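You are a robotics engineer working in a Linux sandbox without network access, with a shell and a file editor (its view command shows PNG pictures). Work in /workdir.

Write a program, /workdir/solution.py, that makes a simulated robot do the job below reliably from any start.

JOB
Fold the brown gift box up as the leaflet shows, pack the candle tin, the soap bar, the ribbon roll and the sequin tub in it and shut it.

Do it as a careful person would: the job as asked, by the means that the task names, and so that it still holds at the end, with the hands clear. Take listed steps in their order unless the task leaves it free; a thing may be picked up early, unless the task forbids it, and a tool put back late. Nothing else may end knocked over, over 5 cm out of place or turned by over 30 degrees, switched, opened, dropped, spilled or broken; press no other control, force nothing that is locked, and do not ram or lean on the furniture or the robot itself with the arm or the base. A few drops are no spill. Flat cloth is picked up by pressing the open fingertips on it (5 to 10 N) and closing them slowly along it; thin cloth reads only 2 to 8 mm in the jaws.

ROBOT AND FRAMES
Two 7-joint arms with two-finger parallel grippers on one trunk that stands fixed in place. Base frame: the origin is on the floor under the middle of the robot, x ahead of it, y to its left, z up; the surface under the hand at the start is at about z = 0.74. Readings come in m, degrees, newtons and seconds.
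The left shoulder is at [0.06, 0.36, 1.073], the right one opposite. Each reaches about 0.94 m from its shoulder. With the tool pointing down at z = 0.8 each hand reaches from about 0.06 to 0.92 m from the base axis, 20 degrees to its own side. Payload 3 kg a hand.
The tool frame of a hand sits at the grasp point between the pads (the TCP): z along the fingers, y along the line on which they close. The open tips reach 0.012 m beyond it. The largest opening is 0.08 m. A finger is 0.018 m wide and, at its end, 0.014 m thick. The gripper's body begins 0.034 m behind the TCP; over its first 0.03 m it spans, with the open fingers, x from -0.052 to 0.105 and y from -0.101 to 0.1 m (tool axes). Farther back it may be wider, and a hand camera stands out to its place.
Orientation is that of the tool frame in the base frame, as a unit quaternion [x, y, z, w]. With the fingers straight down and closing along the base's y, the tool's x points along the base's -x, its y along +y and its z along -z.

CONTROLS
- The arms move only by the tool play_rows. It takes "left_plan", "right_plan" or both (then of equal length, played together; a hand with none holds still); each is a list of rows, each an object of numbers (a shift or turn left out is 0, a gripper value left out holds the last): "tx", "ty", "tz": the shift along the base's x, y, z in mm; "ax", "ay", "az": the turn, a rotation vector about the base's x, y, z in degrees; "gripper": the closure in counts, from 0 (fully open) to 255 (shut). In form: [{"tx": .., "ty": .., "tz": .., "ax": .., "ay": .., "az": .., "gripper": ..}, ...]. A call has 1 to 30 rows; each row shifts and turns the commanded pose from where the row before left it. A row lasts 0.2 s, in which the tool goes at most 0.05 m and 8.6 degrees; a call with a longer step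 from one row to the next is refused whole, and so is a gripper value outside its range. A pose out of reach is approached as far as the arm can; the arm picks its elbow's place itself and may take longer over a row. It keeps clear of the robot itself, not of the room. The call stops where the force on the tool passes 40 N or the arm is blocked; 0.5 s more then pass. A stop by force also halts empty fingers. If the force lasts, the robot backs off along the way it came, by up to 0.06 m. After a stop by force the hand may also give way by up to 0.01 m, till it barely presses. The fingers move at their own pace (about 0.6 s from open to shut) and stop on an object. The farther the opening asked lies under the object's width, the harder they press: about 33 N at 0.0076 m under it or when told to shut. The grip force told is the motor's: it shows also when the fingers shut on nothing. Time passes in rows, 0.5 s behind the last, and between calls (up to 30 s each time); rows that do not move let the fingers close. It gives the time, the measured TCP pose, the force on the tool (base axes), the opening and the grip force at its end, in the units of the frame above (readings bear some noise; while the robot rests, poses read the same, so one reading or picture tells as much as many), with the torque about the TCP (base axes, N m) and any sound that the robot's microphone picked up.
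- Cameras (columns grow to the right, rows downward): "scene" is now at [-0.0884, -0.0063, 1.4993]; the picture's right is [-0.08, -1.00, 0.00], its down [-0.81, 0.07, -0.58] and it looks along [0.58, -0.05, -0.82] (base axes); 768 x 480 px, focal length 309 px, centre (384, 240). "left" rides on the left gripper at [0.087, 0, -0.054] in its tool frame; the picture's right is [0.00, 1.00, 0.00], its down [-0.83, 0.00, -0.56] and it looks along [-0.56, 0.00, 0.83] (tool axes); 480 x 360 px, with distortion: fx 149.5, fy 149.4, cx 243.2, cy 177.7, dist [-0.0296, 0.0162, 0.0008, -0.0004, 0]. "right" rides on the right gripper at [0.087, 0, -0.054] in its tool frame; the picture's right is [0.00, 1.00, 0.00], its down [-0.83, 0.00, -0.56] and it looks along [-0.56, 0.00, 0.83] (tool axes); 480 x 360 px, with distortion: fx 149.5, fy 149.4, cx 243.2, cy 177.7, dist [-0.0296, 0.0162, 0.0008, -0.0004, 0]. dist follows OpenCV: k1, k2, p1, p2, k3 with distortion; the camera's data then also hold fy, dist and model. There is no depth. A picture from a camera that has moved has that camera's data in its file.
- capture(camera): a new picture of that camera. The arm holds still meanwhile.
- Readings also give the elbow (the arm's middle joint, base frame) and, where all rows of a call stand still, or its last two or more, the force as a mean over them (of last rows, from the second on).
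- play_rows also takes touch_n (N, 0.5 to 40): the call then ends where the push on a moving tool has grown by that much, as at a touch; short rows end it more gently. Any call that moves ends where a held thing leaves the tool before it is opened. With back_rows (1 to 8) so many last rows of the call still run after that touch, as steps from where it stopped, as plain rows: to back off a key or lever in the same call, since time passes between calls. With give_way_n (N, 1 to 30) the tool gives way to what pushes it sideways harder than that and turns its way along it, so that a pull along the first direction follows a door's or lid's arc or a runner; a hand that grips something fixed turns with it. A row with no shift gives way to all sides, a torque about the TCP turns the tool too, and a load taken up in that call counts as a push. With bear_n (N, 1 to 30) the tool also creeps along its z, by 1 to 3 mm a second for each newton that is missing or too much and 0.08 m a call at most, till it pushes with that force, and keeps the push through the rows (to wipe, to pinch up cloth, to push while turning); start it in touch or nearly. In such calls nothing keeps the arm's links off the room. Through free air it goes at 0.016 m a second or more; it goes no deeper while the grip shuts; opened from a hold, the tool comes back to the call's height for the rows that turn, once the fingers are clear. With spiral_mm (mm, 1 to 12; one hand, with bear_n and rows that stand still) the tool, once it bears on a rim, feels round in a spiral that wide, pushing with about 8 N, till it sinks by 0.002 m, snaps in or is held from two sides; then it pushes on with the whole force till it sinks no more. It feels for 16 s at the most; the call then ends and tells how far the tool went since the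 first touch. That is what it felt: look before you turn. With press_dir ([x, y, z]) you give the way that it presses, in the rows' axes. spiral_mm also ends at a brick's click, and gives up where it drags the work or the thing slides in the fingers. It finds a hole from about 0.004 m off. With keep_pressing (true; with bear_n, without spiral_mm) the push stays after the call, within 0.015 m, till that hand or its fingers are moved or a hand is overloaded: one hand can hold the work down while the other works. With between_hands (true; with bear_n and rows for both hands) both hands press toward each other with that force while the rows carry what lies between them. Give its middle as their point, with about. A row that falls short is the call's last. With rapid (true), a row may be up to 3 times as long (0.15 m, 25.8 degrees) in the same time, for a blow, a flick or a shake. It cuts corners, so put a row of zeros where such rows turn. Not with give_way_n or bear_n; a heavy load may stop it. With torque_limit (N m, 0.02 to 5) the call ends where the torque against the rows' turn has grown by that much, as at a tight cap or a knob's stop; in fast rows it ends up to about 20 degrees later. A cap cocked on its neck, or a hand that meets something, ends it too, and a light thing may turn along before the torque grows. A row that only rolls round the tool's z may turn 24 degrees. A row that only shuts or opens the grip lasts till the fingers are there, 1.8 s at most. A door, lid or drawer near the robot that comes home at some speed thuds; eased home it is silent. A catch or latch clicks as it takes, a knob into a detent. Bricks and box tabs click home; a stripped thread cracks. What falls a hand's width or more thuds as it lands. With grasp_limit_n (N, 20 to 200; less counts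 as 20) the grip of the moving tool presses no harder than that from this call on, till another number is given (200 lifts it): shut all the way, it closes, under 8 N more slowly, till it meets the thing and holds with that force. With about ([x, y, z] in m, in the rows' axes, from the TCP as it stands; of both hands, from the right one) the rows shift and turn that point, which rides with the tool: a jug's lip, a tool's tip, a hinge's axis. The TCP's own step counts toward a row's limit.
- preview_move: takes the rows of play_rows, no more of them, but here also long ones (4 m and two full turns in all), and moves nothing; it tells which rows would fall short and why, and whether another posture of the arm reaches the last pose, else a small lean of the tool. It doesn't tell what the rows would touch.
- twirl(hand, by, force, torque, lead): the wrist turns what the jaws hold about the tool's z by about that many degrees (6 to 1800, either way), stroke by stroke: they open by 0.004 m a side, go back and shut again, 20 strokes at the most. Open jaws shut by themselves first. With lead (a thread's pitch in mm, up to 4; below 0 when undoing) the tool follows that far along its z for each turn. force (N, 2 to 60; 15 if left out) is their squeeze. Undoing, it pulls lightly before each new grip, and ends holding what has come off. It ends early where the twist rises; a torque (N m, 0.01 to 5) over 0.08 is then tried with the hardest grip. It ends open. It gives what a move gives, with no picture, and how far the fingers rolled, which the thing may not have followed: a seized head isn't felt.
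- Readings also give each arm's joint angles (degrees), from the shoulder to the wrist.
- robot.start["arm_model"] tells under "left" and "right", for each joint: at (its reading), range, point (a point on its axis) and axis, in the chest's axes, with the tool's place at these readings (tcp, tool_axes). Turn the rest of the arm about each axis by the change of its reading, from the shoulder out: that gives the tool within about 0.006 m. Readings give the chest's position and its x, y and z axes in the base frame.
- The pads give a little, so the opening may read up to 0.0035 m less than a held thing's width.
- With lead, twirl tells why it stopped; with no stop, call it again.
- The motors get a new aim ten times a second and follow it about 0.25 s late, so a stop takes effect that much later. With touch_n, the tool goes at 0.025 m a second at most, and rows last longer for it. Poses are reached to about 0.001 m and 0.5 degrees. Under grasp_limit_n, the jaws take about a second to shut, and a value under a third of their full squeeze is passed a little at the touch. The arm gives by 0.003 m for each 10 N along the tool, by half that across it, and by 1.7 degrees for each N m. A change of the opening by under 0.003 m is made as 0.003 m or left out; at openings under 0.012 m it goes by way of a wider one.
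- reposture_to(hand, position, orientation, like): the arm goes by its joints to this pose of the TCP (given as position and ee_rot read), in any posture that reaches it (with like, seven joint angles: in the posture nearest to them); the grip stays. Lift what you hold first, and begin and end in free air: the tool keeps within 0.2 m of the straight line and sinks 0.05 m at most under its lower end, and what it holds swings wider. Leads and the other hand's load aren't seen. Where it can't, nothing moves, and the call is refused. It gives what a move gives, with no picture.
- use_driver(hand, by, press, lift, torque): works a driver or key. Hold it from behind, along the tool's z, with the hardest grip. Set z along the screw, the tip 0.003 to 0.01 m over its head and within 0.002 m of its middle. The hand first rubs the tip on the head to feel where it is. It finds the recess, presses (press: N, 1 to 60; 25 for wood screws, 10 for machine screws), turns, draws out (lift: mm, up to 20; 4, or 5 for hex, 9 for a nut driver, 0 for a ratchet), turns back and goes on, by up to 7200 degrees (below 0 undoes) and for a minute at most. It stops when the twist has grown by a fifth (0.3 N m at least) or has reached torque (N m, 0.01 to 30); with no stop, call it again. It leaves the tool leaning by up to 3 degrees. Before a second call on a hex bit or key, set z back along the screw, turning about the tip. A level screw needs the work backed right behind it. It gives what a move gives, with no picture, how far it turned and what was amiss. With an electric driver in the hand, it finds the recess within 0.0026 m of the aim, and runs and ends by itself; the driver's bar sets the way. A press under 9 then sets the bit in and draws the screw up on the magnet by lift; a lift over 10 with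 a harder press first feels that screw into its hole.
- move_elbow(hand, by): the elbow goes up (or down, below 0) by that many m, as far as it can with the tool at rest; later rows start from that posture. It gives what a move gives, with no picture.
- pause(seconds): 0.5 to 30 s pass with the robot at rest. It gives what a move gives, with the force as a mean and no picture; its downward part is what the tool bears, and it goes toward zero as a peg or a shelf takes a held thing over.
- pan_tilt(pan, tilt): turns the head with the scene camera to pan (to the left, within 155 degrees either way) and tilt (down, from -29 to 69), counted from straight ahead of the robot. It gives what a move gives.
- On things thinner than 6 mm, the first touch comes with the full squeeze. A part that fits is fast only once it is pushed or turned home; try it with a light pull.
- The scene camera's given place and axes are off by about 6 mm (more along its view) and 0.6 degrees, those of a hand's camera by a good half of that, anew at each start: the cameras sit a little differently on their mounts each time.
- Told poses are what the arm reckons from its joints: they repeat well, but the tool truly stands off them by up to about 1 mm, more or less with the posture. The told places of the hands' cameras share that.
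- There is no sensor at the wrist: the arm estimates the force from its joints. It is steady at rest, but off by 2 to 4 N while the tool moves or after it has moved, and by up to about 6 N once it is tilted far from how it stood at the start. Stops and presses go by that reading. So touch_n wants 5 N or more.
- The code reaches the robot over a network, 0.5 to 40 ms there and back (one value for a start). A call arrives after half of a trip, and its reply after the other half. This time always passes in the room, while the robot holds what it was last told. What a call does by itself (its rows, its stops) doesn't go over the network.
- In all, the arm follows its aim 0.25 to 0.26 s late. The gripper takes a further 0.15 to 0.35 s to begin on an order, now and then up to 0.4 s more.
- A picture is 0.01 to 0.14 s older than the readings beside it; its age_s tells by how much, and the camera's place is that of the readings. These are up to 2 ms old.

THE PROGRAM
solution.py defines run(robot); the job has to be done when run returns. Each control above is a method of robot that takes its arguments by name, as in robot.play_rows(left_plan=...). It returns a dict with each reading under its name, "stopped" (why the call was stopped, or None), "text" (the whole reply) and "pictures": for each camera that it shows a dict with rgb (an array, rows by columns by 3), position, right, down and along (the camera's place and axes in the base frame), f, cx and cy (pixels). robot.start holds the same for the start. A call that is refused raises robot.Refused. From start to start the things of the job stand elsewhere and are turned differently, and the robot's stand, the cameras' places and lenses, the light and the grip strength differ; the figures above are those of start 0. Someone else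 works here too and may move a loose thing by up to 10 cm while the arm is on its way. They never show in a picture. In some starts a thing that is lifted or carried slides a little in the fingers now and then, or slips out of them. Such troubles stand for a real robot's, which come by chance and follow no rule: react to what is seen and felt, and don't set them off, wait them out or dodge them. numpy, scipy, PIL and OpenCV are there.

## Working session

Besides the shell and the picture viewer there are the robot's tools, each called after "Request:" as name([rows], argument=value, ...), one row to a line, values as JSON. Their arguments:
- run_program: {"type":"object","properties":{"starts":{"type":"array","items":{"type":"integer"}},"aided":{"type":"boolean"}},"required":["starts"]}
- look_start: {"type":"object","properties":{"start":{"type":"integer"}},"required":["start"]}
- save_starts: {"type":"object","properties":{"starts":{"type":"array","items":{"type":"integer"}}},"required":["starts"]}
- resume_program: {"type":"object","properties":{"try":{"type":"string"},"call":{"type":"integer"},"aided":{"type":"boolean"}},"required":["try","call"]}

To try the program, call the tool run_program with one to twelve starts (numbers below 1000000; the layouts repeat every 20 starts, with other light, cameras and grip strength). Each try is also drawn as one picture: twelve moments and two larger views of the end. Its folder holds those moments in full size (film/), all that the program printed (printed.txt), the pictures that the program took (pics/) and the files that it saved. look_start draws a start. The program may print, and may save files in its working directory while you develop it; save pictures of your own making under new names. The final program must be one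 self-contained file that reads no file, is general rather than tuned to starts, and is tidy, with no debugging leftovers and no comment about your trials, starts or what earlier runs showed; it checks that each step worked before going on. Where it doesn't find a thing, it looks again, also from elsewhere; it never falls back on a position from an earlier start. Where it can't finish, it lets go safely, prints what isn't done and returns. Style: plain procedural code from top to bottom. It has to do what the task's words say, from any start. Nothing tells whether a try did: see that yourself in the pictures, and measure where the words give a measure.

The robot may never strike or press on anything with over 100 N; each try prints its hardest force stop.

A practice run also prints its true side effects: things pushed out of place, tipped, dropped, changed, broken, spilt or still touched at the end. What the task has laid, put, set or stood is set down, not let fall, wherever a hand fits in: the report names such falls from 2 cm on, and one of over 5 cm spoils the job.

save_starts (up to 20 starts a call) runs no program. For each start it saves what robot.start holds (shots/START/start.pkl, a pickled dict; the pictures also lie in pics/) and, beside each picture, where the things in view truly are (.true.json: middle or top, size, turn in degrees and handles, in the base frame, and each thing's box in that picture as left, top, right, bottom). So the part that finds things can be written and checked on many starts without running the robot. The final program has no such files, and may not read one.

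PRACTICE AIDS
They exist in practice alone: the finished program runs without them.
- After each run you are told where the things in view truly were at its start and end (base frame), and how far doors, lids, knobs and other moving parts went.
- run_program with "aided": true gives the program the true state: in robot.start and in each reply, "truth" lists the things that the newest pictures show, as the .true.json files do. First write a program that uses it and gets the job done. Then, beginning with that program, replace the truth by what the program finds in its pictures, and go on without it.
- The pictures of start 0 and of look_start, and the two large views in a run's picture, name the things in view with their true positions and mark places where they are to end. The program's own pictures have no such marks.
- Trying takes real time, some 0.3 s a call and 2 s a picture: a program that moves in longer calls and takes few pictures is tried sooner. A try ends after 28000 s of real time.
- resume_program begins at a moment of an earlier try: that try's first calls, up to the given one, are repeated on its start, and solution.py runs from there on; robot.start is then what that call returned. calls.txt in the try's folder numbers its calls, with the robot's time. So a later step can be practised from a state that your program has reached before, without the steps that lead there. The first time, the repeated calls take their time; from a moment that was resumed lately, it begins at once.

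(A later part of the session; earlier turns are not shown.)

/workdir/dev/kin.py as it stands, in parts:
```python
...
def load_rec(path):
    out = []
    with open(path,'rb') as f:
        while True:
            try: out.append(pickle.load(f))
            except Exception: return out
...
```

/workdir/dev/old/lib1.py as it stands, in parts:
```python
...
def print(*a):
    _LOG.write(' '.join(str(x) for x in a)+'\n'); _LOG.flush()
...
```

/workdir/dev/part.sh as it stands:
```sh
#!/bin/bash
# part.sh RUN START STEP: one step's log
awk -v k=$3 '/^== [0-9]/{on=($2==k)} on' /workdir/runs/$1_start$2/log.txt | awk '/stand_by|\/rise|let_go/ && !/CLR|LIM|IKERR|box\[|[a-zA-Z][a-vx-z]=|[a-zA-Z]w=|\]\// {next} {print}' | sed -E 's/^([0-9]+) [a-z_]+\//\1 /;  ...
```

```bash
cd /workdir; cp dev/main.py solution.py; sed -n 365,672p dev/main.py
```

```text
        seen = [edge_misses(picture, rays, values[:3]) * 250 / np.linalg.norm(rays, axis=1) for picture, rays in edges]
        return np.concatenate([*seen, (values[:3] - pose) / 20, values[3:] / 10])

    values = np.concatenate([pose, np.zeros(6 * len(cameras))])
    for within in (14, 6, 3):
        edges = [(picture, rays[abs(edge_misses(picture, rays, values[:3])) < within]) for picture, rays in edges]
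        values = least_squares(misses, values, loss="cauchy", f_scale=within / 4, xtol=1e-5).x
    return values[:3], np.sum(abs(misses(values)) < 1.5)


def track_box(pictures, reach=120):
    """The box's pose, found anew within reach of where it was; None if it explains too little of the card seen."""
    old = state["box"]
    near, near_count = fit_box(pictures, old)
    far, far_count = fit_box(pictures, search_box(pictures, old, reach, old[2] + np.arange(-30, 31, 3)))
    seen = sum(len(card_edges(picture, old)) for picture in pictures)
    if max(near_count, far_count) < max(100, seen * (0.35 if "sides" in state["bodies"] else 0.2)):
        return None
    return far if far_count > 1.4 * near_count else near


def off_by(points, pose):
    """How far these points of the box lie, at the most, from where this other pose puts them."""
    return np.linalg.norm(placed(points, state["box"]) - placed(points, pose), axis=-1).max()


def card_share(picture, points):
    """The share of these points of the box in whose direction the picture shows card, lit or in deep shade."""
    tints = tints_at(picture, placed([points], state["box"]))
    return like(np.nan_to_num(tints - CARD_TINT), (0.05, -0.09), 0.23).mean()


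def spot_item(pictures, name):
    """Note the pose of the patch of the item's colour that fits its outline best; tells whether one fits."""
    item = ITEMS[name]
    body = item.get("coloured", item["body"])
    found = [(np.inf,)]
    for picture in pictures:
        eye = lens(picture)[0]
        points = grid(eye, 1.6 * (eye[2] - TABLE), 1)
        mask = beside(like(tints_at(picture, points), item["tint"], item["within"]), 3, 3)
        count, patches = cv2.connectedComponents(cv2.dilate(mask, np.ones([item.get("label", 9)] * 2)))
        for patch in range(1, count):
            inside = points[(patches == patch) & (mask > 0)]
            if 600 < len(inside) < 12000:
                rim = rim_of(inside)
                middle, (length, width), yaw = cv2.minAreaRect(np.float32(rim))
                guess = [*middle, yaw + 90 * (width > length), 0]
                fit = least_squares(lambda v: outside(rim, eye, v, [body]) - v[3], guess, max_nfev=20)
                found.append((fit.fun.std() + abs(fit.x[3]) / 4, *fit.x[:3]))
    misfit, *pose = min(found)
    if misfit < 5:
        state["items"][name] = np.array(pose)
    return misfit < 5


def table_edge(pictures):
    """How far ahead the table begins: the line before the box on which the pictures turn pink most often."""
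    points = grid((state["box"][0] - 450, 0), 450, 2)
    steps = 0
    for picture in pictures:
        off_pink = np.linalg.norm(tints_at(picture, points), axis=-1)
        steps += np.sum((off_pink[:-4] > 0.16) & (off_pink[4:] < 0.11), axis=1)
    return points[2 + np.convolve(steps, np.ones(3), "same").argmax(), 0, 0]


def map_table(pictures):
    """Note the table's spots with room round them, and those of the leaflet behind the box."""
    points = grid((650, 0), 750, 3)
    table = np.any([beside(like(tints_at(picture, points), 0, 0.13), 3, 3) for picture in pictures], axis=0)
    table |= outside(points, OVERHEAD, state["box"], PANELS.values()) < 0
    table = cv2.morphologyEx(np.uint8(table & (points[..., 0] > state["edge"])), cv2.MORPH_CLOSE, np.ones((41, 41)))
    spots = points[::3, ::3, :2]
    state["roomy"] = spots[cv2.erode(table, np.ones((41, 41)))[::3, ::3] > 0]
    state["tall"] = spots[(table[::3, ::3] == 0) & (spots[..., 0] > state["edge"] + 300) & (abs(spots[..., 1]) < 550)]


def look_down(robot, middle, spread, height=275, roll=0):
    """Pictures from both hands, held to the left and right of a spot."""
    middle = np.clip([middle[0], middle[1], 0], (400, -150, 0), (720, 150, 0))
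    move_both(robot, {hand: over_to(hand, above(hand, middle + spread * out, height, roll), height)
                      for hand, out in OUTWARD.items()})
    return [capture(robot, hand) for hand in BASES]


def survey(robot):
    """Find the flat box, learn from it how the hands' cameras sit, and find the table and the items."""
    yaws = range(-90, 270, 4)
    pose = search_box([capture(robot, "scene")], (550, 0), 400, yaws)
    high = look_down(robot, placed((-30, 80, 0), pose), 270 - 30 * state["tries"])
    scene = capture(robot, "scene")
    pose, count = fit_box(high[:1], search_box([*high, scene], (550, 0), 400, yaws))
    if count < 250:
        return False
    middle = placed((0, 80, 0), pose)
    low = look_down(robot, middle, 160, 140, -60) + look_down(robot, middle, 130, 130, 90)
    state["box"], count = fit_box(high + low, pose, list(BASES))
    state["hands"] = ("right", "left") if cos(pose[2]) > 0 else ("left", "right")
    state["edge"] = table_edge(high + low)
    map_table([*high, scene])
    for name in ITEMS:
        spot_item(high, name)
    return count > 2600


def search_item(robot, name):
    for ahead, spread in ((110, 300), (180, 450), (150, 150), (260, 320)):
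        if spot_item(look_down(robot, (state["edge"] + ahead, 0), spread), name):
            return
    raise Trouble(f"the {name} is not to be seen")


def stand_by(robot):
    """Look at the box from over both of its ends; gives the hand at its front and the one at its lid."""
    front, back = state["hands"]
    stops = {front: at((0, -170, 130), -Y, 80), back: at((20, 300, 150), Y, 80)}
    for hand in higher_first():
        aim = state["aim"][hand]
        move(robot, hand, [raised(aim, 110), (stops[hand][0] + 70 * OUTWARD[hand], aim[1], 80)], grasp_limit_n=200)
    move_both(robot, {hand: [stop] for hand, stop in stops.items()})
    for hand in BASES:
        set_elbow(robot, hand)
    pose = track_box([capture(robot, hand) for hand in BASES])
    if pose is None:
        pose = track_box(look_down(robot, state["box"], 270 - 30 * state["tries"]), 300)
    if pose is None:
        raise Trouble("the box is not to be seen")
    state["box"] = pose
    return front, back


def hold_box(robot, hand, *spot, force=27, height=90, **details):
    """Press on a spot of the box, given as for at(), and make sure that the box has stayed in place."""
    stop = at(*spot, **details)
    hold(robot, hand, stop, force / 3, height)
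    missing = force - state["reading"][hand + "_force"][2]
    move(robot, hand, [pressed(hand, stop, force / 3 + min(missing / 2.5, 6))], speed=25)
    pose = track_box([capture(robot, other) for other in BASES if other != hand])
    if pose is not None and off_by(TRAY, pose) > 25:
        raise Trouble("the box has moved")


# Carrying the items

def in_box(name):
    return outside(state["items"][name], OVERHEAD, state["box"], [TRAY]) < 0


def room_for(name, stop):
    """The room that a hand at this stop has from the other things, as far as it matters."""
    place, axes, _ = stop
    low = [rim_of(placed(ITEMS[other]["body"], pose)) for other, pose in state["items"].items() if other != name]
    if "tray" in state["bodies"]:
        low += [rim_of(placed(body, state["box"])) for body in (TRAY, PANELS["lid"])]
    fingers = place + np.outer((-1, 1), axes[:, 1]) * (ITEMS[name]["width"] / 2 + 16)
    body = place + np.array([(105, 0), (-52, 0), (25, 102), (25, -102), (-25, 102), (-25, -102)]) @ axes[:, :2].T
    return min(cdist(fingers[:, :2], np.vstack(low)).min() - 14, cdist(body[:, :2], state["tall"]).min(initial=12))


def is_under(robot, hand, name, within):
    """Find the item anew, from elsewhere if need be; tells whether it lies under the hand."""
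    if not spot_item([capture(robot, hand)], name):
        search_item(robot, name)
        return False
    return math.dist(state["items"][name][:2], state["aim"][hand][0][:2]) < within


def grip(robot, hand, name):
    """Settle over the item by the hand's camera and take it; tells whether it is in the jaws."""
    width = ITEMS[name]["width"]

    def dip(stop):
        return max(abs(stop[1][2, 1]) * (stop[2] / 2 + FINGER) - 4, 0)

    def over_item(height):
        pose = state["items"][name]
        rolls = [(45 - OUTWARD[hand][1] * pose[2]) % 180 - 45] if name == "soap bar" else (90, 60, 120, 30, 0, -30)
        stops = [in_reach(hand, above(hand, pose, height, roll, width + 18)) for roll in rolls]
        best = max(stops, key=lambda stop: room_for(name, stop) - dip(stop))
        return shifted(best, dip(best) * Z)

    for _ in range(5):
        move(robot, hand, over_to(hand, (*over_item(75)[:2], 80), 130))
        if (is_under(robot, hand, name, 8) and move(robot, hand, [over_item(75), over_item(32)], speed=120)
                and is_under(robot, hand, name, 5)):
            return (move(robot, hand, [over_item(32), over_item(8.5 + CARD * in_box(name))], touch_n=8)
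                    and abs(set_jaws(robot, hand, 0, grasp_limit_n=20) - width) < 6)
    return False


def set_down(robot, hand, stop):
    move(robot, hand, [shifted(stop, 14 * Z)], speed=100)
    move(robot, hand, [stop], speed=10, touch_n=6)
    set_jaws(robot, hand, opening(hand) + 8)
    rise(robot, hand, 90)


def carry(robot, hand, name, goal, height):
    """Bring the item to the goal stop, with the TCP that high on the way; tells whether it is seen there."""
    if grip(robot, hand, name):
        lifted = raised(state["aim"][hand], height)
        drawn_back = shifted(lifted, min(0, state["edge"] + 260 - lifted[0][0]) * X)
        if move(robot, hand, [lifted, drawn_back, raised(goal, height)], speed=150) and opening(hand) > 15:
            set_down(robot, hand, goal)
            set_jaws(robot, hand, 80)
            state["items"][name][:2] = goal[0][:2]
            return is_under(robot, hand, name, 12)
        state["items"][name][:2] = measured(hand)[0][:2]
    let_go(robot, hand)
    return False


def let_go(robot, hand):
    """Put down what the hand may still hold, open it and lift it clear."""
    place, axes, gap = state["aim"][hand]
    laden = gap == 0 and opening(hand) > 30
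    if laden:
        move(robot, hand, [(np.array([place[0], place[1], TABLE + 20]), axes, 0)], touch_n=6)
    set_jaws(robot, hand, opening(hand) + (10 if laden else 40), grasp_limit_n=200)
    rise(robot, hand, 130)


def hand_for(name):
    """The nearer hand; in the box the farther one, whose camera has no wall in its way."""
    return "left" if (state["items"][name][1] > state["box"][1]) != in_box(name) else "right"


def work_pose():
    """Square to the table, well clear of the leaflet, with the near flaps past the table's edge."""
    x = state["edge"] + np.interp(state["edge"], (240, 340, 450, 540), (120, 112, 112, 101))
    lid_side = np.sign(cos(state["box"][2]))
    return np.array([x, lid_side * np.interp(x, (400, 640), (0, -62)), 90 - 90 * lid_side])


def clear_of_work(spots):
    """How far spots lie outside what the box and the hands sweep."""
    start, goal = state["box"], work_pose()
    along = (spots[:, 1] - goal[1]) * cos(goal[2])
    swept = [outside(spots, OVERHEAD, pose, PANELS.values()) - 55 for pose in np.linspace(start, goal, 6)]
    return np.min([np.maximum(along - 495, -350 - along), *swept], axis=0)


def put_aside(robot, name):
    for other in ITEMS:
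        if other not in state["items"]:
            search_item(robot, other)
    place = state["items"][name][None, :2]
    if clear_of_work(place)[0] > 0:
        return True
    hand, spots = hand_for(name), state["roomy"]
    reach = cdist(spots, [BASES[hand][:2]])[:, 0]
    apart = cdist(spots, [pose[:2] for other, pose in state["items"].items() if other != name]).min(axis=1)
    spots = spots[(clear_of_work(spots) > 12) & (apart > 100) & (reach > 330) & (reach < 740)]
    spots = spots[cdist(spots, state["tall"]).min(axis=1, initial=999) > 130]
    if not len(spots):
        raise Trouble(f"there is no room for the {name}")
    return carry(robot, hand, name, above(hand, spots[cdist(spots, place).argmin()], 8, 90, 0), 56)


def pack(robot, name):
    front, _ = stand_by(robot)
    hand = hand_for(name)
    rows = (-30, 38) if hand == front else (38, -30)
    slot = next((x, y) for y in rows for x in (34, -38) if (x, y) not in state["slots"])
    goal = at((*slot, CARD + 8.3), -Y if hand == front else Y, 0)
    done = carry(robot, hand, name, goal, 92 if hand == front else 125) and stand_by(robot) and in_box(name)
    if done:
        state["slots"].append(slot)
    return done


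# Folding

def slide_box(robot):
    """Stand by, with the box slid to the work pose under one fingertip of each hand; it lags a little at each go."""
    spots = [(50, -20, CARD), (50, 250, CARD)] if "sides" in state["bodies"] else [(0, 32, CARD), (0, 300, CARD)]
    for _ in range(4):
        hands = stand_by(robot)
        start, goal = state["box"], work_pose()
        if np.all(abs(start - goal + 4 * X) < (9, 12, 1.8)):
            return hands
        for hand, spot in zip(hands, spots):
            hold(robot, hand, at(spot, -X, 0), sink=3, height=80)
        poses = np.linspace(start, goal, int(math.dist(start[:2], goal[:2]) / 6 + abs(start[2] - goal[2])) + 2)
        # Halfway, the box is in view however far it has come along.
        state["box"] = (start + goal) / 2
        move_both(robot, {hand: [pressed(hand, at(spot, -X, 0, pose=pose), 3) for pose in poses]
                          for hand, spot in zip(hands, spots)})
    raise Trouble("the box does not slide")


def lift_edge(robot, hand, arc, out, first, overhangs=False):
    """Push a fingertip against the cut edge of a flap and raise it by friction; gives how far off the edge lay.

    On the table, a short lift to the arc's stop number first leaves the edge high enough for a sure one.
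    """
    out = frame_of(state["box"])[1] @ out
    start = arc[0]
    move(robot, hand, over_to(hand, shifted(start, 8 * out + 6 * Z)))
    move(robot, hand, [shifted(start, 8 * out - (9 if overhangs else 2.5) * Z)], speed=12)
    level = ((measured(hand)[0] - start[0])[2] - 0.6) * Z
    depth = 3.3 if overhangs else 5
    for count in (first, len(arc))[overhangs:]:
        asked = -3
        for _ in range(5):
            move(robot, hand, [shifted(start, level + asked * out)], speed=25)
            found = (measured(hand)[0] - start[0]) @ out
            if found - asked > 0.7 * depth:
```

```bash
cd /workdir; cat dev/dbg.py; ls start0/pics; cat dev/dry.py | head -80; cat dev/drys.sh
```

```text
import pickle, sys, base64, copy, zlib
np.set_printoptions(suppress=True, precision=1, linewidth=200)
_LOG = open('log.txt', 'w'); _REC = open('rec.pkl', 'wb')
def log(*a):
    _LOG.write(' '.join(str(x) for x in a)+'\n'); _LOG.flush()
SHORT = {'left side':'Ls','right side':'Rs','left front ear':'Lfe','right front ear':'Rfe','left back ear':'Lbe','right back ear':'Rbe','front wall':'fw','wall top':'top','inner wall':'in','back wall':'bw','lid':'lid','lid flap':'flap','left lid wing':'Lw','right lid wing':'Rw'}
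D = dict(truth=[], n=0, last={}, fails=0, maxfails=1, until=99, first=0)
def tr():
    return {t['name'].replace('brown gift box', '').strip(): t for t in D['truth']}
def true_pose():
    T = tr()
    M = {'front wall': (0,-91.8), 'back wall': (0,91.4), 'left side': (-96.5,0), 'right side': (96.5,0)}
    flat = lambda *n: all(k in T and abs(T[k]['now'])<3 for k in n)
    if flat('front wall'): M['wall top'] = (0,-144.9)
    if flat('back wall'): M['lid'] = (0,144.4)
    if flat('back wall','lid'): M['lid flap'] = (0,317.2); M['left lid wing'] = (-92,231); M['right lid wing'] = (92,231)
    A = [M[k] for k in M if k in T]; B = [T[k]['pivot'][:2] for k in M if k in T]
    if '' in T: A.append((0,0)); B.append(T['']['centre'][:2])
    if len(A) < 2: return None
    A = np.array(A)@[1,1j]; B = np.array(B)@[1,1j]*1000
    w = np.sum((B-B.mean())*np.conj(A-A.mean())); w /= abs(w)
    o = B.mean()-w*A.mean()
    return np.array([o.real, o.imag, (np.degrees(np.angle(w))+90)%360-90])
def angles():
    return {SHORT[k]: t['now'] for k, t in tr().items() if 'now' in t}
def fmt(v): return '[' + ' '.join(f'{x:.1f}' for x in v) + ']'
def watch(r, plans):
    W = dict(c=(999,'',''), j=(999,''), e=0, s=(0,''))
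    q = {h: np.radians(r[h+'_joint angles']) for h in BASES}
    P = {h: list(fk(h, q[h])) for h in plans}
    for i in range(max(map(len, plans.values()))):
        for h, rows in plans.items():
            P[h][0] = P[h][0] + [rows[i][k] for k in ('tx','ty','tz')]
            P[h][1] = Rotation.from_rotvec([rows[i][k] for k in ('ax','ay','az')], degrees=True).as_matrix() @ P[h][1]
            old = q[h]; q[h], e = ik(h, q[h], *P[h]); W['e'] = max(W['e'], e); W['s'] = max(W['s'], (np.degrees(abs(q[h]-old)).max(), h[0]))
            m = np.degrees(np.minimum(q[h]-LIM[:,0], LIM[:,1]-q[h]))
            if m.min() < W['j'][0]: W['j'] = (m.min(), h[0]+str(m.argmin()+1))
        W['c'] = min(W['c'], clearance(q['left'], q['right']))
    return (' CLR %.0f %s %s' % W['c'] if W['c'][0] < 25 else '') + (' LIM %.0f %s' % W['j'] if W['j'][0] < 8 else '') + (' IKERR %.0f' % W['e'] if W['e'] > 2 else '') + (' SWING %.0f %s' % W['s'] if W['s'][0] > 20 else '')
def where():
    f = sys._getframe(2); names = []
    while f and f.f_code.co_name not in ('attempt', 'run', 'logged'):
        if f.f_code.co_name not in ('move', 'move_both', '<listcomp>', 'call'): names.append(f.f_code.co_name)
        f = f.f_back
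    return '/'.join(names[::-1][-2:])
class Proxy:
    def __init__(s, robot): s.robot = robot; s.Refused = robot.Refused; s.start = robot.start
    def __getattr__(s, name):
        def call(**k):
            plans = {h: k[h+'_plan'] for h in BASES if h+'_plan' in k}
            w = watch(state['reading'], plans) if plans else ''
            try: r = getattr(s.robot, name)(**k)
            except s.Refused as e:
                log('  !! REFUSED', name, e); raise
            D['n'] += 1
            if 'truth' in r: D['truth'] = (D['truth'] if name == 'capture' and D.get('prev') == 'capture' else []) + r['truth']
            D['prev'] = name
            if name == 'capture':
                pickle.dump(dict(n=D['n'], kind='capture', camera=k['camera'], truth=r.get('truth'), where=where(), state={a: b for a, b in state.items() if a in ('pink','mount','box','edge','bodies','items')}), _REC); _REC.flush()
                return r
            line = f"{D['n']} {where()} t={r['time']:.0f}"
            o, F = frame_of(state.get('box', (0,0,0)))
            for h in plans:
                line += f" {h[0]} {fmt(F.T@(1000*np.array(r[h+'_position'])-o))} F{fmt(F.T@r[h+'_force'])} w={r[h+'_gripper_width']*1000:.1f}"
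            for h in BASES.keys()-plans:
                if np.linalg.norm(np.array(r[h+'_force'])-D['last'].get(h, 0)) > 5: line += f" (hold F{fmt(F.T@r[h+'_force'])})"; D['last'][h] = np.array(r[h+'_force'])
            for h in plans: D['last'][h] = np.array(r[h+'_force'])
            if 'hand' in k: line += f" {k['hand']} {fmt(state['reading'][k['hand']+'_joint angles'])} -> {fmt(r[k['hand']+'_joint angles'])} {fmt(1000*np.array(r[k['hand']+'_position'])-state['aim'][k['hand']][0])}"
            for a, v in sorted(angles().items()):
                if abs(v-D['last'].get(a, 0)) > 1.4: line += f' {a}={v:.0f}'; D['last'][a] = v
            tp = true_pose()
            if tp is not None and 'box' in state and np.any(abs(tp-D['last'].get('pose', 0)) > (2,2,1)):
                line += f" box{fmt(tp-state['box'])}"; D['last']['pose'] = tp
            if tr().get('', {}).get('tilt', 0) > 1: line += f" tilt={tr()['']['tilt']}"
            for n in ITEMS:
                if n in tr():
                    c = np.array(tr()[n]['centre'])*1000
                    if np.linalg.norm(c-D['last'].get(n, c)) > 2: line += f" {n[:4]}{fmt(F.T@(c-o))}/{tr()[n]['tilt']}"
                    D['last'][n] = c
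            log(line + w + ' | ' + ' '.join(h[0]+str(np.rint(r[h+'_joint angles']).astype(int).tolist()).replace(',','') for h in plans))
            extra = [l for l in r['text'].split('\n') if not l.startswith(('time','left_','right_','chest','head','left joints','right joints','taken','stops so far'))]
            if extra: log('  !!', extra)
            return r
        return call
_track, _spot, _attempt, _run = track_box, spot_item, attempt, run
def track_box(hands, *a):
    d = _track(hands, *a); tp = true_pose()
    if d is None: log(f'  spot box{len(hands)} False'); return d
    log(f"  track{len(hands)} moved {off_by(TRAY, d):.1f} pose {fmt(d)}" + (f" err {fmt(d-tp)}" if tp is not None else ''), *[f'{a}={v:.0f}' for a, v in sorted(angles().items()) if abs(v) > 2.5 and abs(v-90) > 1.5])
    return d
def spot_item(pictures, name):
    ok = _spot(pictures, name); s = f'  spot {name} {ok}'
    if ok: s += f" {fmt(state['items'][name])}"
    if ok and name in tr():
        e = state['items'][name] - [*np.array(tr()[name]['centre'][:2])*1000, tr()[name]['yaw']]; e[2] = (e[2]+90)%180-90
        s += f" err {fmt(e[:2+(name=='soap bar')])}"
    log(s); return ok
_share = card_share
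def card_share(picture, points):
    s = _share(picture, points); log(f'  card share {s:.2f}'); return s
class Enough(BaseException): pass
def attempt(robot, step, *details):
    k = [i for i, s in enumerate(STEPS) if (s[1].__name__, s[2:]) == (step.__name__, details)][0]
    if k < D['first']: return None
    if k == D['first'] and 'saved' in D:
        state.update(pickle.loads(zlib.decompress(base64.b64decode(D['saved']))))
    pickle.dump(dict(n=D['n'], kind='step', k=k, state=dict(state, reading={a: b for a, b in state['reading'].items() if a not in ('pictures',)})), _REC); _REC.flush()
    if k > D['until']: raise Enough
    def logged(robot, *details):
        if D['fails'] >= D['maxfails']: raise Enough
        log(f'== {k}', step.__name__, *details)
        try: ok = step(robot, *details) or D.get('dry')
        except (Trouble, robot.Refused) as e:
            log('== TROUBLE', e); D['fails'] += 1; raise
        if not ok: log('== FAILED'); D['fails'] += 1
        return ok
    return _attempt(robot, logged, *details)
def run(robot):
    robot = Proxy(robot); D['truth'] = robot.start.get('truth', [])
    if 'saved' in D: robot.start = pickle.loads(zlib.decompress(base64.b64decode(D['saved'])))['reading']
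    try: _run(robot)
    except Enough: pass
    if not D.get('dry'):
        for c in ('left', 'right', 'scene'): robot.capture(camera=c)
    log('== end', angles())
000_left.json
000_left.png
000_right.json
000_right.png
000_scene.json
000_scene.png
import sys, os, json, pickle, numpy as np
sys.path.insert(0,'/workdir/dev')
import kin
from scipy.spatial.transform import Rotation
L = pickle.load(open('/workdir/dev/layouts.pkl','rb'))
EDGE = {0:238,2:338,4:238,6:238,7:538,10:338,14:488,15:342,16:238,17:238}
class Robot:
    class Refused(Exception): pass
    def __init__(s, n):
        s.start = pickle.load(open(f'/workdir/shots/{n}/start.pkl','rb'))
        s.q = {h: np.radians(s.start[h+'_joint angles']) for h in ('left','right')}
        s.aim = {h: [np.array(s.start[h+'_position'])*1000, Rotation.from_quat(s.start[h+'_ee_rot']).as_matrix(), 80] for h in s.q}; s.t = 0
    def reading(s):
        r = dict(stopped=None, text='time click', time=round(s.t,1), pictures={})
        for h in s.q:
            p,R = kin.fk(h,s.q[h])
            r.update({h+'_position':p/1000, h+'_ee_rot':Rotation.from_matrix(R).as_quat(), h+'_force':[0,0,0], h+'_gripper_width':s.aim[h][2]/1000, h+'_joint angles':np.degrees(s.q[h])})
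        return r
    def play_rows(s, left_plan=None, right_plan=None, **k):
        for h,plan in (('left',left_plan),('right',right_plan)):
            for row in plan or []:
                a = s.aim[h]; a[0] = a[0]+[row.get(k,0) for k in ('tx','ty','tz')]
                a[1] = Rotation.from_rotvec([row.get(k,0) for k in ('ax','ay','az')],degrees=True).as_matrix()@a[1]
                a[2] = 80*(1-row['gripper']/255)
                if a[2] == 0:
                    f = sys._getframe()
                    while f:
                        if f.f_code.co_name == 'carry': a[2] = g['ITEMS'][f.f_locals['name']]['width']
                        if f.f_code.co_name == 'raise_back_wall': a[2] = 3
                        if f.f_code.co_name == 'roll_front_wall': a[2] = 9
                        f = f.f_back
                s.q[h],_ = kin.ik(h,s.q[h],a[0],a[1])
        s.t += 0.5+0.2*len(left_plan or right_plan); return s.reading()
    def reposture_to(s, hand, like, **k):
        s.q[hand],_ = kin.ik(hand, np.radians(like), *s.aim[hand][:2], iters=20); return s.reading()
    def capture(s, camera): return s.start
os.makedirs(f'/tmp/dry{os.getpid()}',exist_ok=True); os.chdir(f'/tmp/dry{os.getpid()}')
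for n in map(int, sys.argv[1:]):
    g = {}; exec(compile(''.join(open(f'/workdir/dev/{m}.py').read() for m in ('main','kin','dbg')),'solution.py','exec'), g)
    T = L[n]['things']; pose = lambda k: np.array([T[k]['centre'][0]*1000, T[k]['centre'][1]*1000, (T[k]['yaw']+90)%360-90]); st = g['state']
    def spot(p, name): st['items'].setdefault(name, pose(name)); return True
    real_map = g['map_table']
    def map_table(p, scene):
        real_map([scene], scene); st['edge'] = EDGE.get(n, L[n]['edge'][0])
    cache = {}; cap = g['capture']
    g.update(track_box=lambda r, h: st['box'], spot_item=spot, map_table=map_table, search_box=lambda *a: pose('brown gift box'), fit_box=lambda *a: (pose('brown gift box'), 9999), capture=lambda r, c: cache.get(c) or cache.setdefault(c, cap(r, c)), card_share=lambda *a: 0.9)
    sb = g['stand_by']
    def stand_by(r, *a, **k):
        f = sys._getframe(1)
        if f.f_code.co_name == 'slide_box' and 'poses' in f.f_locals: st['box'] = f.f_locals['goal']
        return sb(r, *a, **k)
    g['stand_by'] = stand_by; g['D']['dry'] = True
    R = Robot(n); g['run'](R)
    print('#### start', n, 'edge', st['edge'], 't', round(R.t), 'calls', g['D']['n']); out = {}
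    for l in open('log.txt'):
        if l.startswith('=='): step = l[3:].strip()
        if 'TROUBLE' in l: print(l.strip())
        for w in (' CLR',' LIM',' IKERR',' SWING'):
            if w in l:
                v = l[l.find(w):].split(); key = (step, w); val = (float(v[1])*(-1 if w in (' IKERR',' SWING') else 1), ' '.join(v[:{' CLR':4,' LIM':3,' IKERR':2,' SWING':3}[w]]), ' '.join(l.split()[:2]))
                out[key] = min(out.get(key, val), val)
    for (step, w), v in out.items(): print('  ', step, '|', v[1], '|', v[2])
    os.system(f'cp log.txt /tmp/drylog{n}.txt')
#!/bin/bash
cd /workdir; a=(); b=(); i=0; for n in "$@"; do if ((i++%2)); then b+=($n); else a+=($n); fi; done
OMP_NUM_THREADS=1 python3 dev/dry.py ${a[@]} > /tmp/d1.txt 2>&1 & OMP_NUM_THREADS=1 python3 dev/dry.py ${b[@]} > /tmp/d2.txt 2>&1; wait; cat /tmp/d1.txt /tmp/d2.txt | grep -v "^The box"
```

```bash
cd /workdir; ls /tmp/*.png | head -50; find . -iname '*leaf*' | head; ls runs/002* | head -30
```

```text
/tmp/a.png
/tmp/c.png
/tmp/e.png
/tmp/m.png
/tmp/m084.png
/tmp/m085.png
/tmp/o.png
/tmp/v.png
./pics/leaf.png
calls.txt
film
film.png
pics
printed.txt
solution.py
```

View /workdir/start0/pics/000_scene.png

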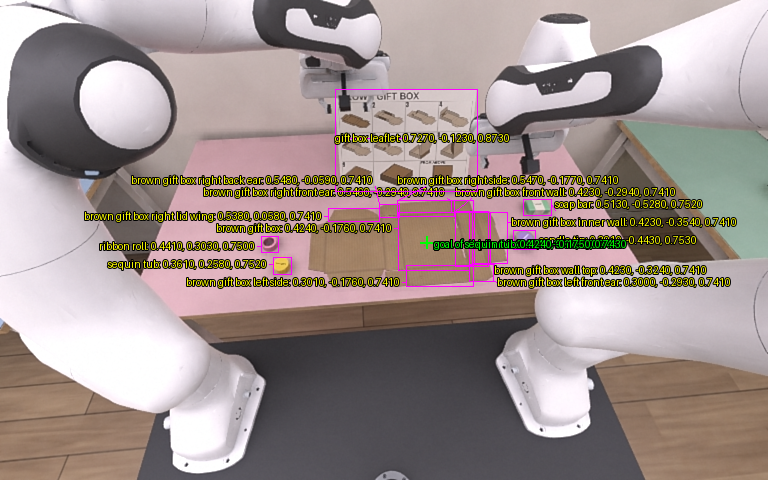

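View /workdir/pics/leaf.png

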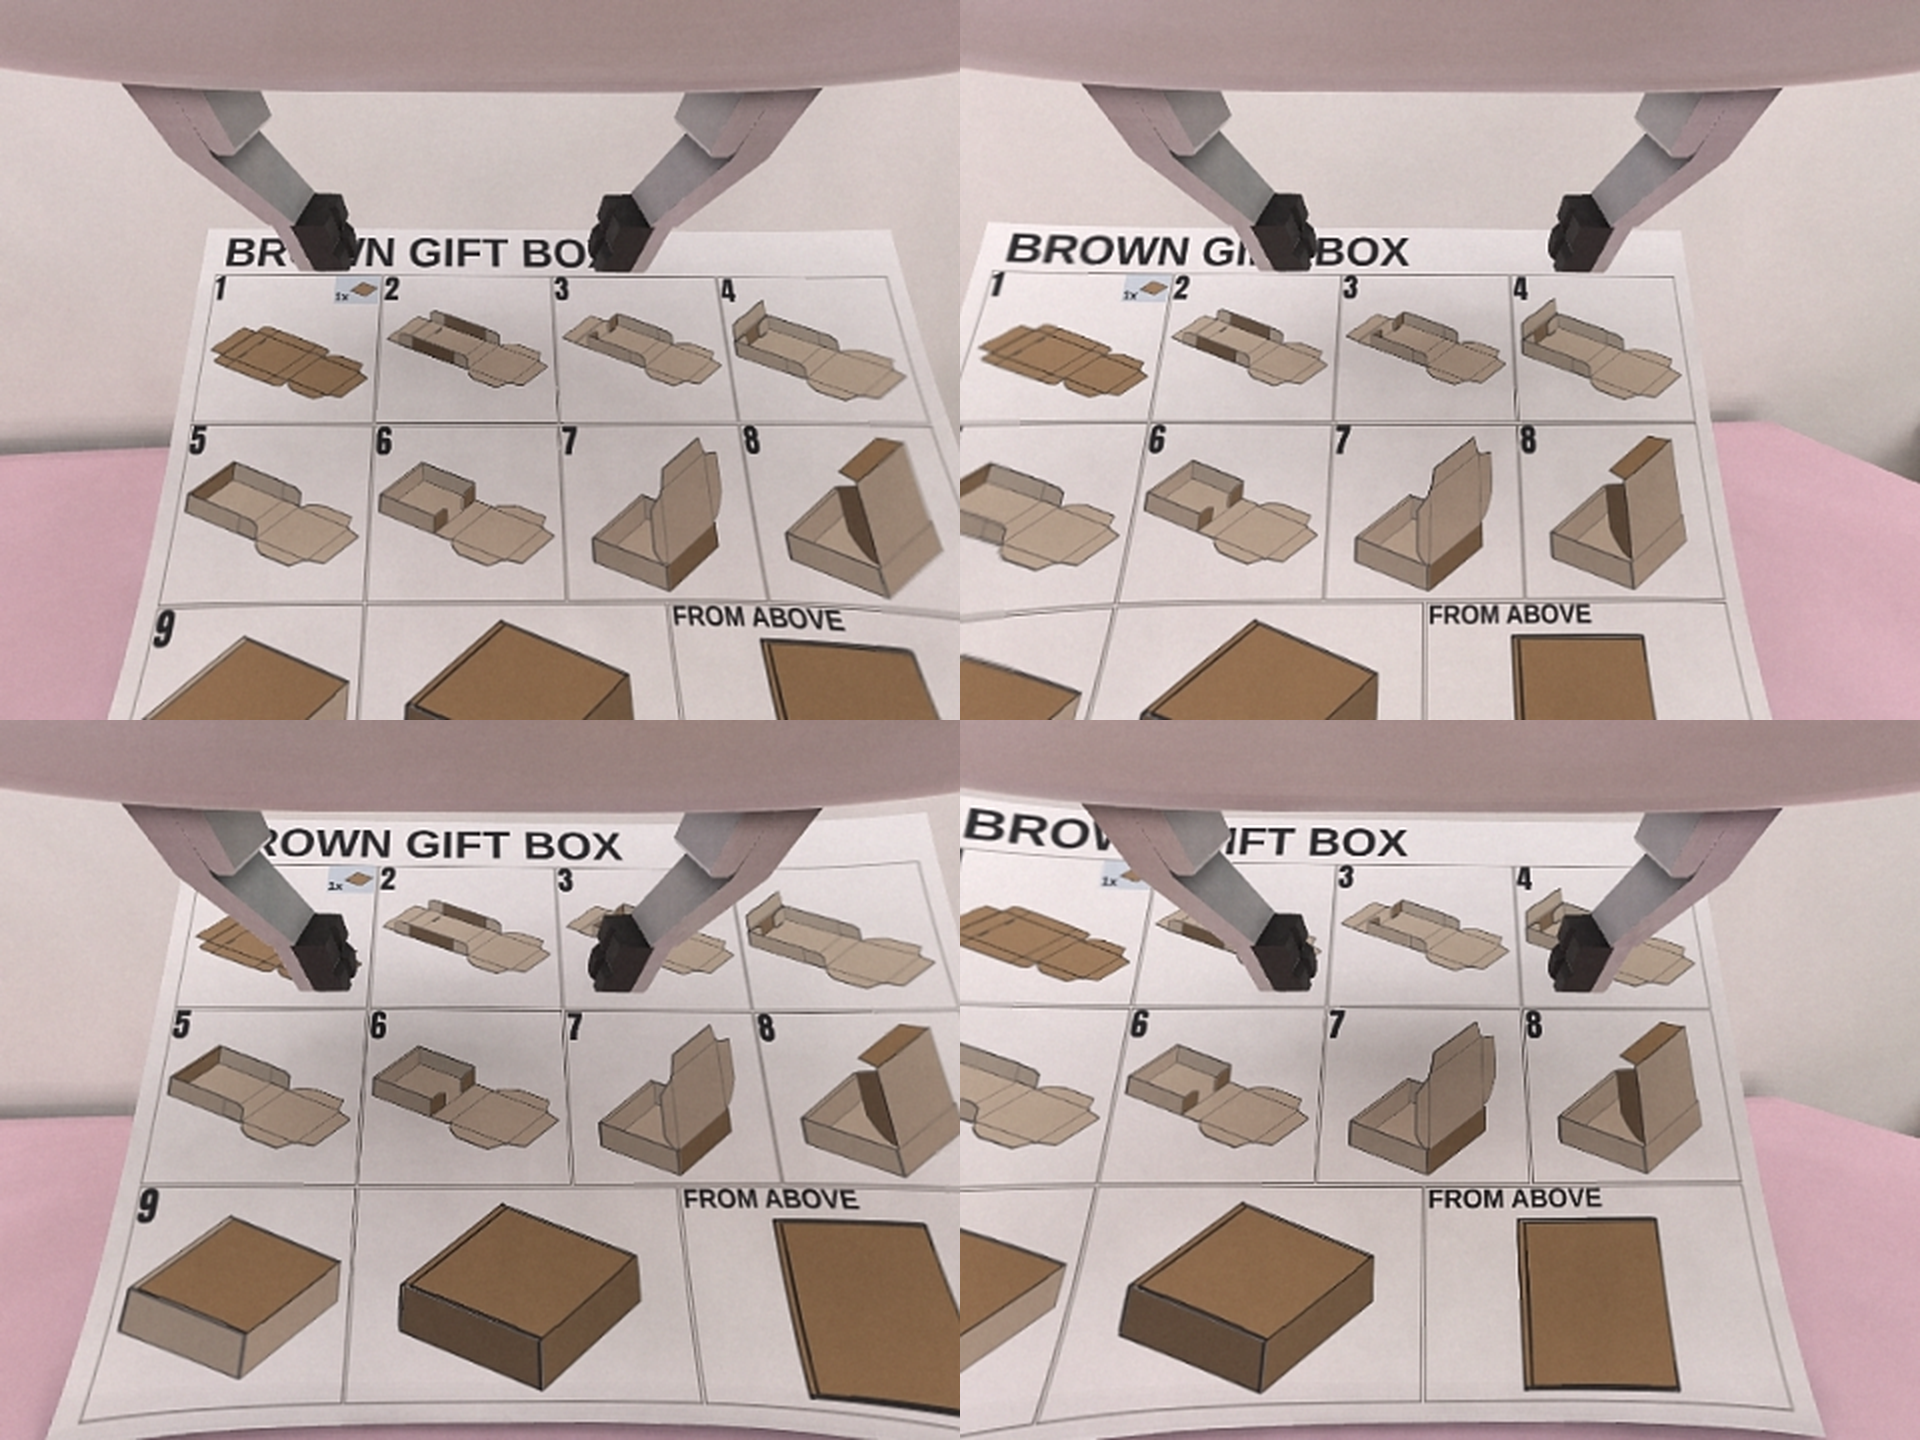

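```bash
cd /workdir; dev/part.sh 093 117 11 | head -80
```

```text
== 11 raise_back_wall
265 stand_by l [19.1 370.4 161.9] F[-0.3 0.5 -0.4] w=79.7 (hold F[-0.5 0.3 17.4]) Lbe=89 Ls=90 Rbe=90 Rfe=90 Rs=90 fw=90 in=89 top=90 box[-1.2 0.4 -0.1] LIM 5 l4
266 stand_by r [0.6 -239.9 142.2] F[2.2 1.1 -0.3] w=80.0 LIM 6 r4
267 stand_by l [20.4 300.7 161.9] F[-0.5 1.7 0.0] w=79.7 r [-0.4 -169.3 142.2] F[2.0 1.3 -0.3] w=80.0 LIM 5 l4
  track2 moved 1.1 pose [355.2 -1.1 -1.1] err [0.7 -0.5 0.0]
272 raise_back_wall l [18.7 400.7 162.4] F[0.8 1.8 0.2] w=79.7 LIM 5 l4
273 raise_back_wall r [-0.1 -88.6 46.0] F[0.6 0.5 0.4] w=40.0
274 set_jaws r [0.1 -89.1 46.0] F[0.3 1.3 0.0] w=9.6
275 raise_back_wall r [-0.5 10.3 168.1] F[1.4 1.4 0.5] w=9.9 bw=39 lid=7 box[-0.5 39.1 -0.2] tilt=46
277 raise_back_wall r [-0.4 -88.7 46.5] F[0.2 0.0 5.5] w=9.6 bw=11 lid=-1 box[-1.0 -0.3 0.0]
278 set_jaws r [-0.4 -88.8 46.1] F[1.0 0.7 0.2] w=39.7
279 stand_by l [17.6 370.4 162.3] F[0.1 2.3 -0.2] w=79.7 LIM 5 l4
280 stand_by r [0.7 -240.0 142.2] F[1.8 1.8 0.2] w=79.7 LIM 5 r4
281 stand_by l [19.0 300.0 162.1] F[0.2 1.5 1.6] w=79.7 r [-0.1 -170.9 142.2] F[1.6 0.3 0.1] w=79.7 LIM 5 l4
  track2 moved 1.3 pose [355.3 -2.0 -1.2] err [0.9 -0.9 -0.2] bw=11
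286 hold r [96.9 -57.9 111.0] F[0.8 -2.6 2.6] w=0.0
287 hold r [96.6 -57.3 75.0] F[1.0 -2.1 2.8] w=0.0
288 hold r [96.5 -58.5 67.8] F[2.4 -0.9 17.3] w=0.0
289 hold_box r [96.1 -58.4 67.9] F[2.1 -0.8 13.7] w=0.0
  track1 moved 3.4 pose [355.8 0.1 -0.7] err [1.3 1.2 0.4]
{'Rs': 90.0, 'top': 89.6, 'in': 89.6, 'fw': 89.5, 'flap': 0.0, 'lid': -1.3, 'Rbe': 89.9, 'Rw': 0.1, 'Lw': 0.1, 'Ls': 90.4} [0.357, 0.142, 0.752]
292 raise_back_wall l [-0.1 384.7 200.4] F[-0.4 0.8 -0.5] w=0.0 LIM 5 l4
293 raise_back_wall l [-0.5 384.0 24.8] F[0.3 1.0 1.6] w=0.0
294 raise_back_wall l [-0.3 353.7 60.1] F[1.2 2.3 -0.3] w=0.0 lid=0
   {'flap': 0.0, 'lid': 0.1} [0.357, 0.142, 0.756]
297 raise_back_wall l [0.1 333.9 115.9] F[1.0 2.7 -1.2] w=0.0 lid=4
   {'flap': 0.1, 'lid': 4.0} [0.357, 0.139, 0.763]
300 raise_back_wall l [-0.2 279.2 190.0] F[-0.3 2.6 -0.9] w=0.0 bw=40 lid=10
   {'flap': 0.5, 'lid': 10.5, 'bw': 39.7} [0.357, 0.131, 0.775]
303 raise_back_wall l [-0.0 222.4 228.7] F[0.8 2.6 -1.0] w=0.0
   {'flap': 0.7, 'lid': 11.7} [0.356, 0.121, 0.784]
306 raise_back_wall l [-1.8 157.6 249.4] F[0.3 2.6 0.3] w=0.0
   {'flap': 0.7, 'lid': 11.3} [0.354, 0.107, 0.791]
309 raise_back_wall l [-1.1 73.6 239.8] F[-0.6 2.8 0.2] w=0.0
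   {'flap': 0.7, 'lid': 11.2} [0.354, 0.089, 0.795]
312 raise_back_wall l [-0.3 53.8 233.0] F[0.7 2.7 0.0] w=0.0 lid=17
   {'flap': 0.7, 'lid': 17.4} [0.354, 0.089, 0.795]
  card share 1.00
316 raise_back_wall l [0.1 317.0 145.2] F[0.3 1.7 0.4] w=0.0 lid=3
317 raise_back_wall l [-0.7 384.5 24.8] F[-0.5 1.4 -0.2] w=0.0 bw=34
318 open_lid l [-0.5 112.5 103.8] F[0.9 3.3 0.8] w=0.0
319 open_lid l [-0.4 191.8 36.2] F[0.3 2.4 0.2] w=0.0 bw=1 lid=1
320 open_lid l [-0.8 174.0 68.5] F[0.1 2.7 0.3] w=0.0
321 stand_by l [17.8 369.8 163.2] F[0.3 2.1 -0.1] w=80.0 LIM 5 l4
323 stand_by l [19.2 300.3 162.7] F[0.4 2.7 -0.1] w=80.0 r [-0.1 -170.6 142.3] F[1.7 1.1 -0.1] w=79.7 LIM 5 l4
  track2 moved 2.5 pose [354.2 -2.5 -0.6] err [0.9 -0.3 -0.2]
{'top': 89.6, 'fw': 89.5, 'in': 89.6, 'Rfe': 89.6, 'flap': 0.7, 'lid': 0.8, 'Rw': 0.1, 'Lw': 0.1, 'Ls': 90.4, 'Rs': 90.0, 'bw': 0.8} [0.354, 0.142, 0.742]
```

```bash
cd /workdir; ls runs | grep '^083'; dev/part.sh 083 117 14 | tail -14; echo; dev/part.sh 083 100 19 | head -30; echo; grep -n "^==" runs/093_start117/log.txt; tail -8 runs/093_start117/log.txt | cut -c1-250
```

```text
083_start100
083_start114
083_start117
382 raise_back_wall l [92.1 274.5 36.5] F[0.2 1.2 1.2] w=30.1 LIM 5 l4 SWING 26 l
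383 set_jaws l [91.2 274.5 36.0] F[1.4 1.6 0.7] w=2.9 Rw=90
384 raise_back_wall l [91.6 242.0 110.9] F[-1.4 -0.1 0.5] w=2.9 lid=4 SWING 20 l
385 set_jaws l [91.9 242.0 110.0] F[-0.1 0.8 0.3] w=29.8 lid=-1
386 raise_back_wall l [-0.9 370.8 199.8] F[1.5 1.6 1.0] w=0.0 bw=18
387 raise_back_wall l [-0.7 370.5 20.2] F[0.6 1.4 1.1] w=0.0 SWING 24 l
388 raise_back_wall l [-4.1 135.0 204.5] F[2.3 2.4 1.2] w=0.0 lid=10 box[-1.6 -0.7 0.9] LIM 8 l4
389 raise_back_wall l [-1.2 69.1 190.0] F[0.7 3.2 1.5] w=0.0 lid=17 LIM 8 l4
  card share 1.00
391 raise_back_wall l [-0.8 306.3 67.4] F[-0.1 2.0 0.4] w=0.0 lid=3 LIM 7 l4
392 raise_back_wall l [-1.2 370.0 20.1] F[0.7 1.9 0.0] w=0.0 bw=35
393 open_lid l [-0.7 113.7 103.3] F[0.3 1.9 0.3] w=0.0 SWING 26 l
394 open_lid l [-0.3 193.0 34.7] F[-0.9 1.8 0.1] w=0.0 bw=1 lid=1
395 open_lid l [-0.7 175.3 66.8] F[0.1 2.3 0.5] w=0.0

== 19 shut_lid
498 stand_by l [24.3 369.5 161.7] F[-0.9 0.1 -0.1] w=79.6 LIM 5 l4
499 stand_by r [-5.1 -239.7 142.1] F[-1.5 2.1 -0.8] w=79.8 LIM 5 r4
500 stand_by l [20.2 299.9 161.6] F[-1.5 0.5 -0.1] w=79.6 r [-0.2 -169.1 142.1] F[-1.4 1.1 -0.3] w=79.8 LIM 5 l4
  track2 moved 0.9 pose [352.9 -13.9 3.5] err [-0.1 -1.0 -0.1] flap=79
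505 hold r [-0.2 -98.1 110.5] F[-1.2 4.3 1.4] w=69.8
506 hold r [-0.2 -97.5 78.0] F[-2.3 3.0 2.0] w=69.8
507 hold r [-1.7 -99.7 66.1] F[-0.4 3.2 5.1] w=69.8
508 hold_box r [-2.2 -100.8 63.6] F[0.4 2.7 7.9] w=69.7
  track1 moved 3.1 pose [353.1 -15.7 2.8] err [0.3 -2.8 -0.8] flap=79
510 shut_lid l [-0.1 369.8 200.7] F[-3.1 -0.8 0.4] w=0.0 (hold F[-1.7 4.8 2.1]) box[-0.5 3.3 -0.2] cand[34.5 -28.3 16.0]/0 sequ[-37.4 41.2 15.0]/0 LIM 5 l4
511 shut_lid l [-0.6 370.0 20.8] F[-2.9 0.3 1.0] w=0.0 LIM 6 l4
512 shut_lid l [-2.9 139.6 204.3] F[-1.2 1.5 0.8] w=0.0 lid=10 box[-2.2 4.2 0.9] ribb[31.8 43.0 13.0]/0 LIM 8 l4
513 shut_lid l [0.1 79.8 64.6] F[-2.8 0.4 2.8] w=80.0 bw=90 lid=65
514 shut_lid l [0.1 72.2 69.1] F[-1.4 3.5 1.2] w=80.0 box[-2.9 2.0 -0.4] sequ[-39.6 39.4 15.0]/0
515 tuck r [-0.8 -136.9 90.3] F[-2.0 3.4 -0.7] w=69.8
516 shut_lid l [0.0 67.2 66.9] F[-3.2 1.1 2.0] w=80.0 lid=70 box[-2.9 -2.3 -0.4] cand[32.1 -33.2 16.0]/0 soap[-40.9 -31.7 15.0]/0 ribb[31.4 37.0 13.0]/0 sequ[-40.7 36.4 15.0]/0
517 tuck r [-1.2 -93.1 75.0] F[-2.4 1.9 0.6] w=69.8 flap=105
518 shut_lid l [-0.3 62.7 64.7] F[-1.1 2.4 2.8] w=80.0 bw=89 lid=79
519 tuck r [-0.7 -116.9 76.7] F[-2.3 5.7 -1.2] w=69.8 flap=95
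520 shut_lid l [-0.8 55.8 57.4] F[-1.7 0.7 2.5] w=80.0 bw=90 flap=88 lid=92
521 shut_lid l [-0.5 66.7 62.6] F[-2.6 -0.1 -0.5] w=80.0 bw=88 SWING 36 l
522 shut_lid l [-0.7 77.2 169.7] F[-2.1 -0.3 -0.3] w=80.0
523 stand_by l [23.7 369.8 162.0] F[-1.8 -0.5 0.0] w=80.0 LIM 6 l4
525 stand_by l [19.7 299.9 162.5] F[-1.3 1.2 -0.5] w=80.0 r [-1.1 -171.4 143.2] F[-1.3 -0.4 -2.0] w=79.8 LIM 5 l4
  track2 moved 5.0 pose [350.0 -15.5 2.7] err [0.1 0.7 -0.4] flap=87 lid=92 top=88
  card share 0.00
  card share 0.00
== end {'top': 88.4, 'fw': 89.5, 'in': 90.8, 'flap': 87.2, 'Rfe': 89.6, 'Lfe': 89.6, 'lid': 92.5, 'Rw': 90.1, 'Rs': 90.5, 'Lw': 89.1, 'Ls': 90.7, 'bw': 87.6}

1:== 11 raise_back_wall
55:== 12 fold_near_wing
83:== 13 fold_far_wing
119:== 14 fold_flap
154:== 15 pack candle tin
173:== FAILED
178:== 15 pack candle tin
207:== 16 pack soap bar
236:== FAILED
241:== end {'flap': 79.1, 'Rw': 88.8, 'lid': 0.1, 'Lw': 90.7, 'bw': 0.5, 'Rbe': 90.0, 'Lbe': 89.3, 'Rs': 90.0, 'Ls': 90.4, 'top': 89.6, 'fw': 89.5}
508 let_go/set_jaws t=866 r [290.8 -348.7 44.0] F[1.2 0.9 -0.5] w=80.0 | r[3 33 -3 120 3 27 -92]
509 let_go/rise t=867 r [290.4 -348.9 129.7] F[2.6 1.9 -1.8] w=80.0 | r[3 22 -3 122 2 36 -91]
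== FAILED
510 let_go/set_jaws t=868 l [19.4 300.1 162.1] F[-1.0 2.7 1.3] w=79.7 LIM 5 l4 | l[19 -20 -8 169 -5 33 -74]
511 let_go/rise t=869 l [19.5 300.1 162.1] F[-1.1 2.6 1.1] w=79.7 LIM 5 l4 | l[19 -20 -8 169 -5 33 -74]
512 let_go/set_jaws t=870 r [290.6 -348.7 129.8] F[2.6 1.8 -1.8] w=80.0 | r[3 22 -3 122 2 36 -91]
513 let_go/rise t=870 r [290.6 -348.7 129.8] F[2.2 1.8 -1.9] w=80.0 | r[3 22 -3 122 2 36 -91]
== end {'flap': 79.1, 'Rw': 88.8, 'lid': 0.1, 'Lw': 90.7, 'bw': 0.5, 'Rbe': 90.0, 'Lbe': 89.3, 'Rs': 90.0, 'Ls': 90.4, 'top': 89.6, 'fw': 89.5}
```

```bash
cd /workdir; dev/py - <<'E'
from kin import load_rec
import glob
for d in sorted(glob.glob('runs/08[0-3]_start*'))+['runs/093_start117']:
    try: R = load_rec(d+'/rec.pkl')
    except Exception as e: continue
    k=None; out={}
    for r in R:
        if r['kind']=='step': k=r['k']
        elif r.get('truth') and k is not None and k>=11 and 'stand_by' in r['where']:
            for t in r['truth']:
                if t['name']=='brown gift box lid flap': out.setdefault(k, round(t['pivot'][2]*1000-741.4,1))
    print(d, out)
E
```

```text
runs/080_start31 {15: 3.6}
runs/081_start31 {15: 3.6, 16: 3.6, 17: 3.6, 18: 0.6}
runs/083_start100 {11: -0.4, 12: -0.4, 13: -0.4, 14: -0.4, 15: 4.6, 16: 4.6, 17: 4.6, 18: 4.6, 19: 4.6}
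runs/083_start114 {11: -0.4, 12: -0.4, 13: -0.4, 14: -0.4, 15: 4.6, 16: 4.6, 17: 4.6, 18: 4.6, 19: 4.6}
runs/083_start117 {11: -0.4, 12: -0.4, 13: -0.4, 14: -0.4, 15: 4.6, 16: 4.6, 17: 4.6, 18: 4.6, 19: 4.6}
runs/093_start117 {11: -0.4, 12: 5.6, 13: 3.6, 14: 2.6, 15: 2.6, 16: 2.6}
```

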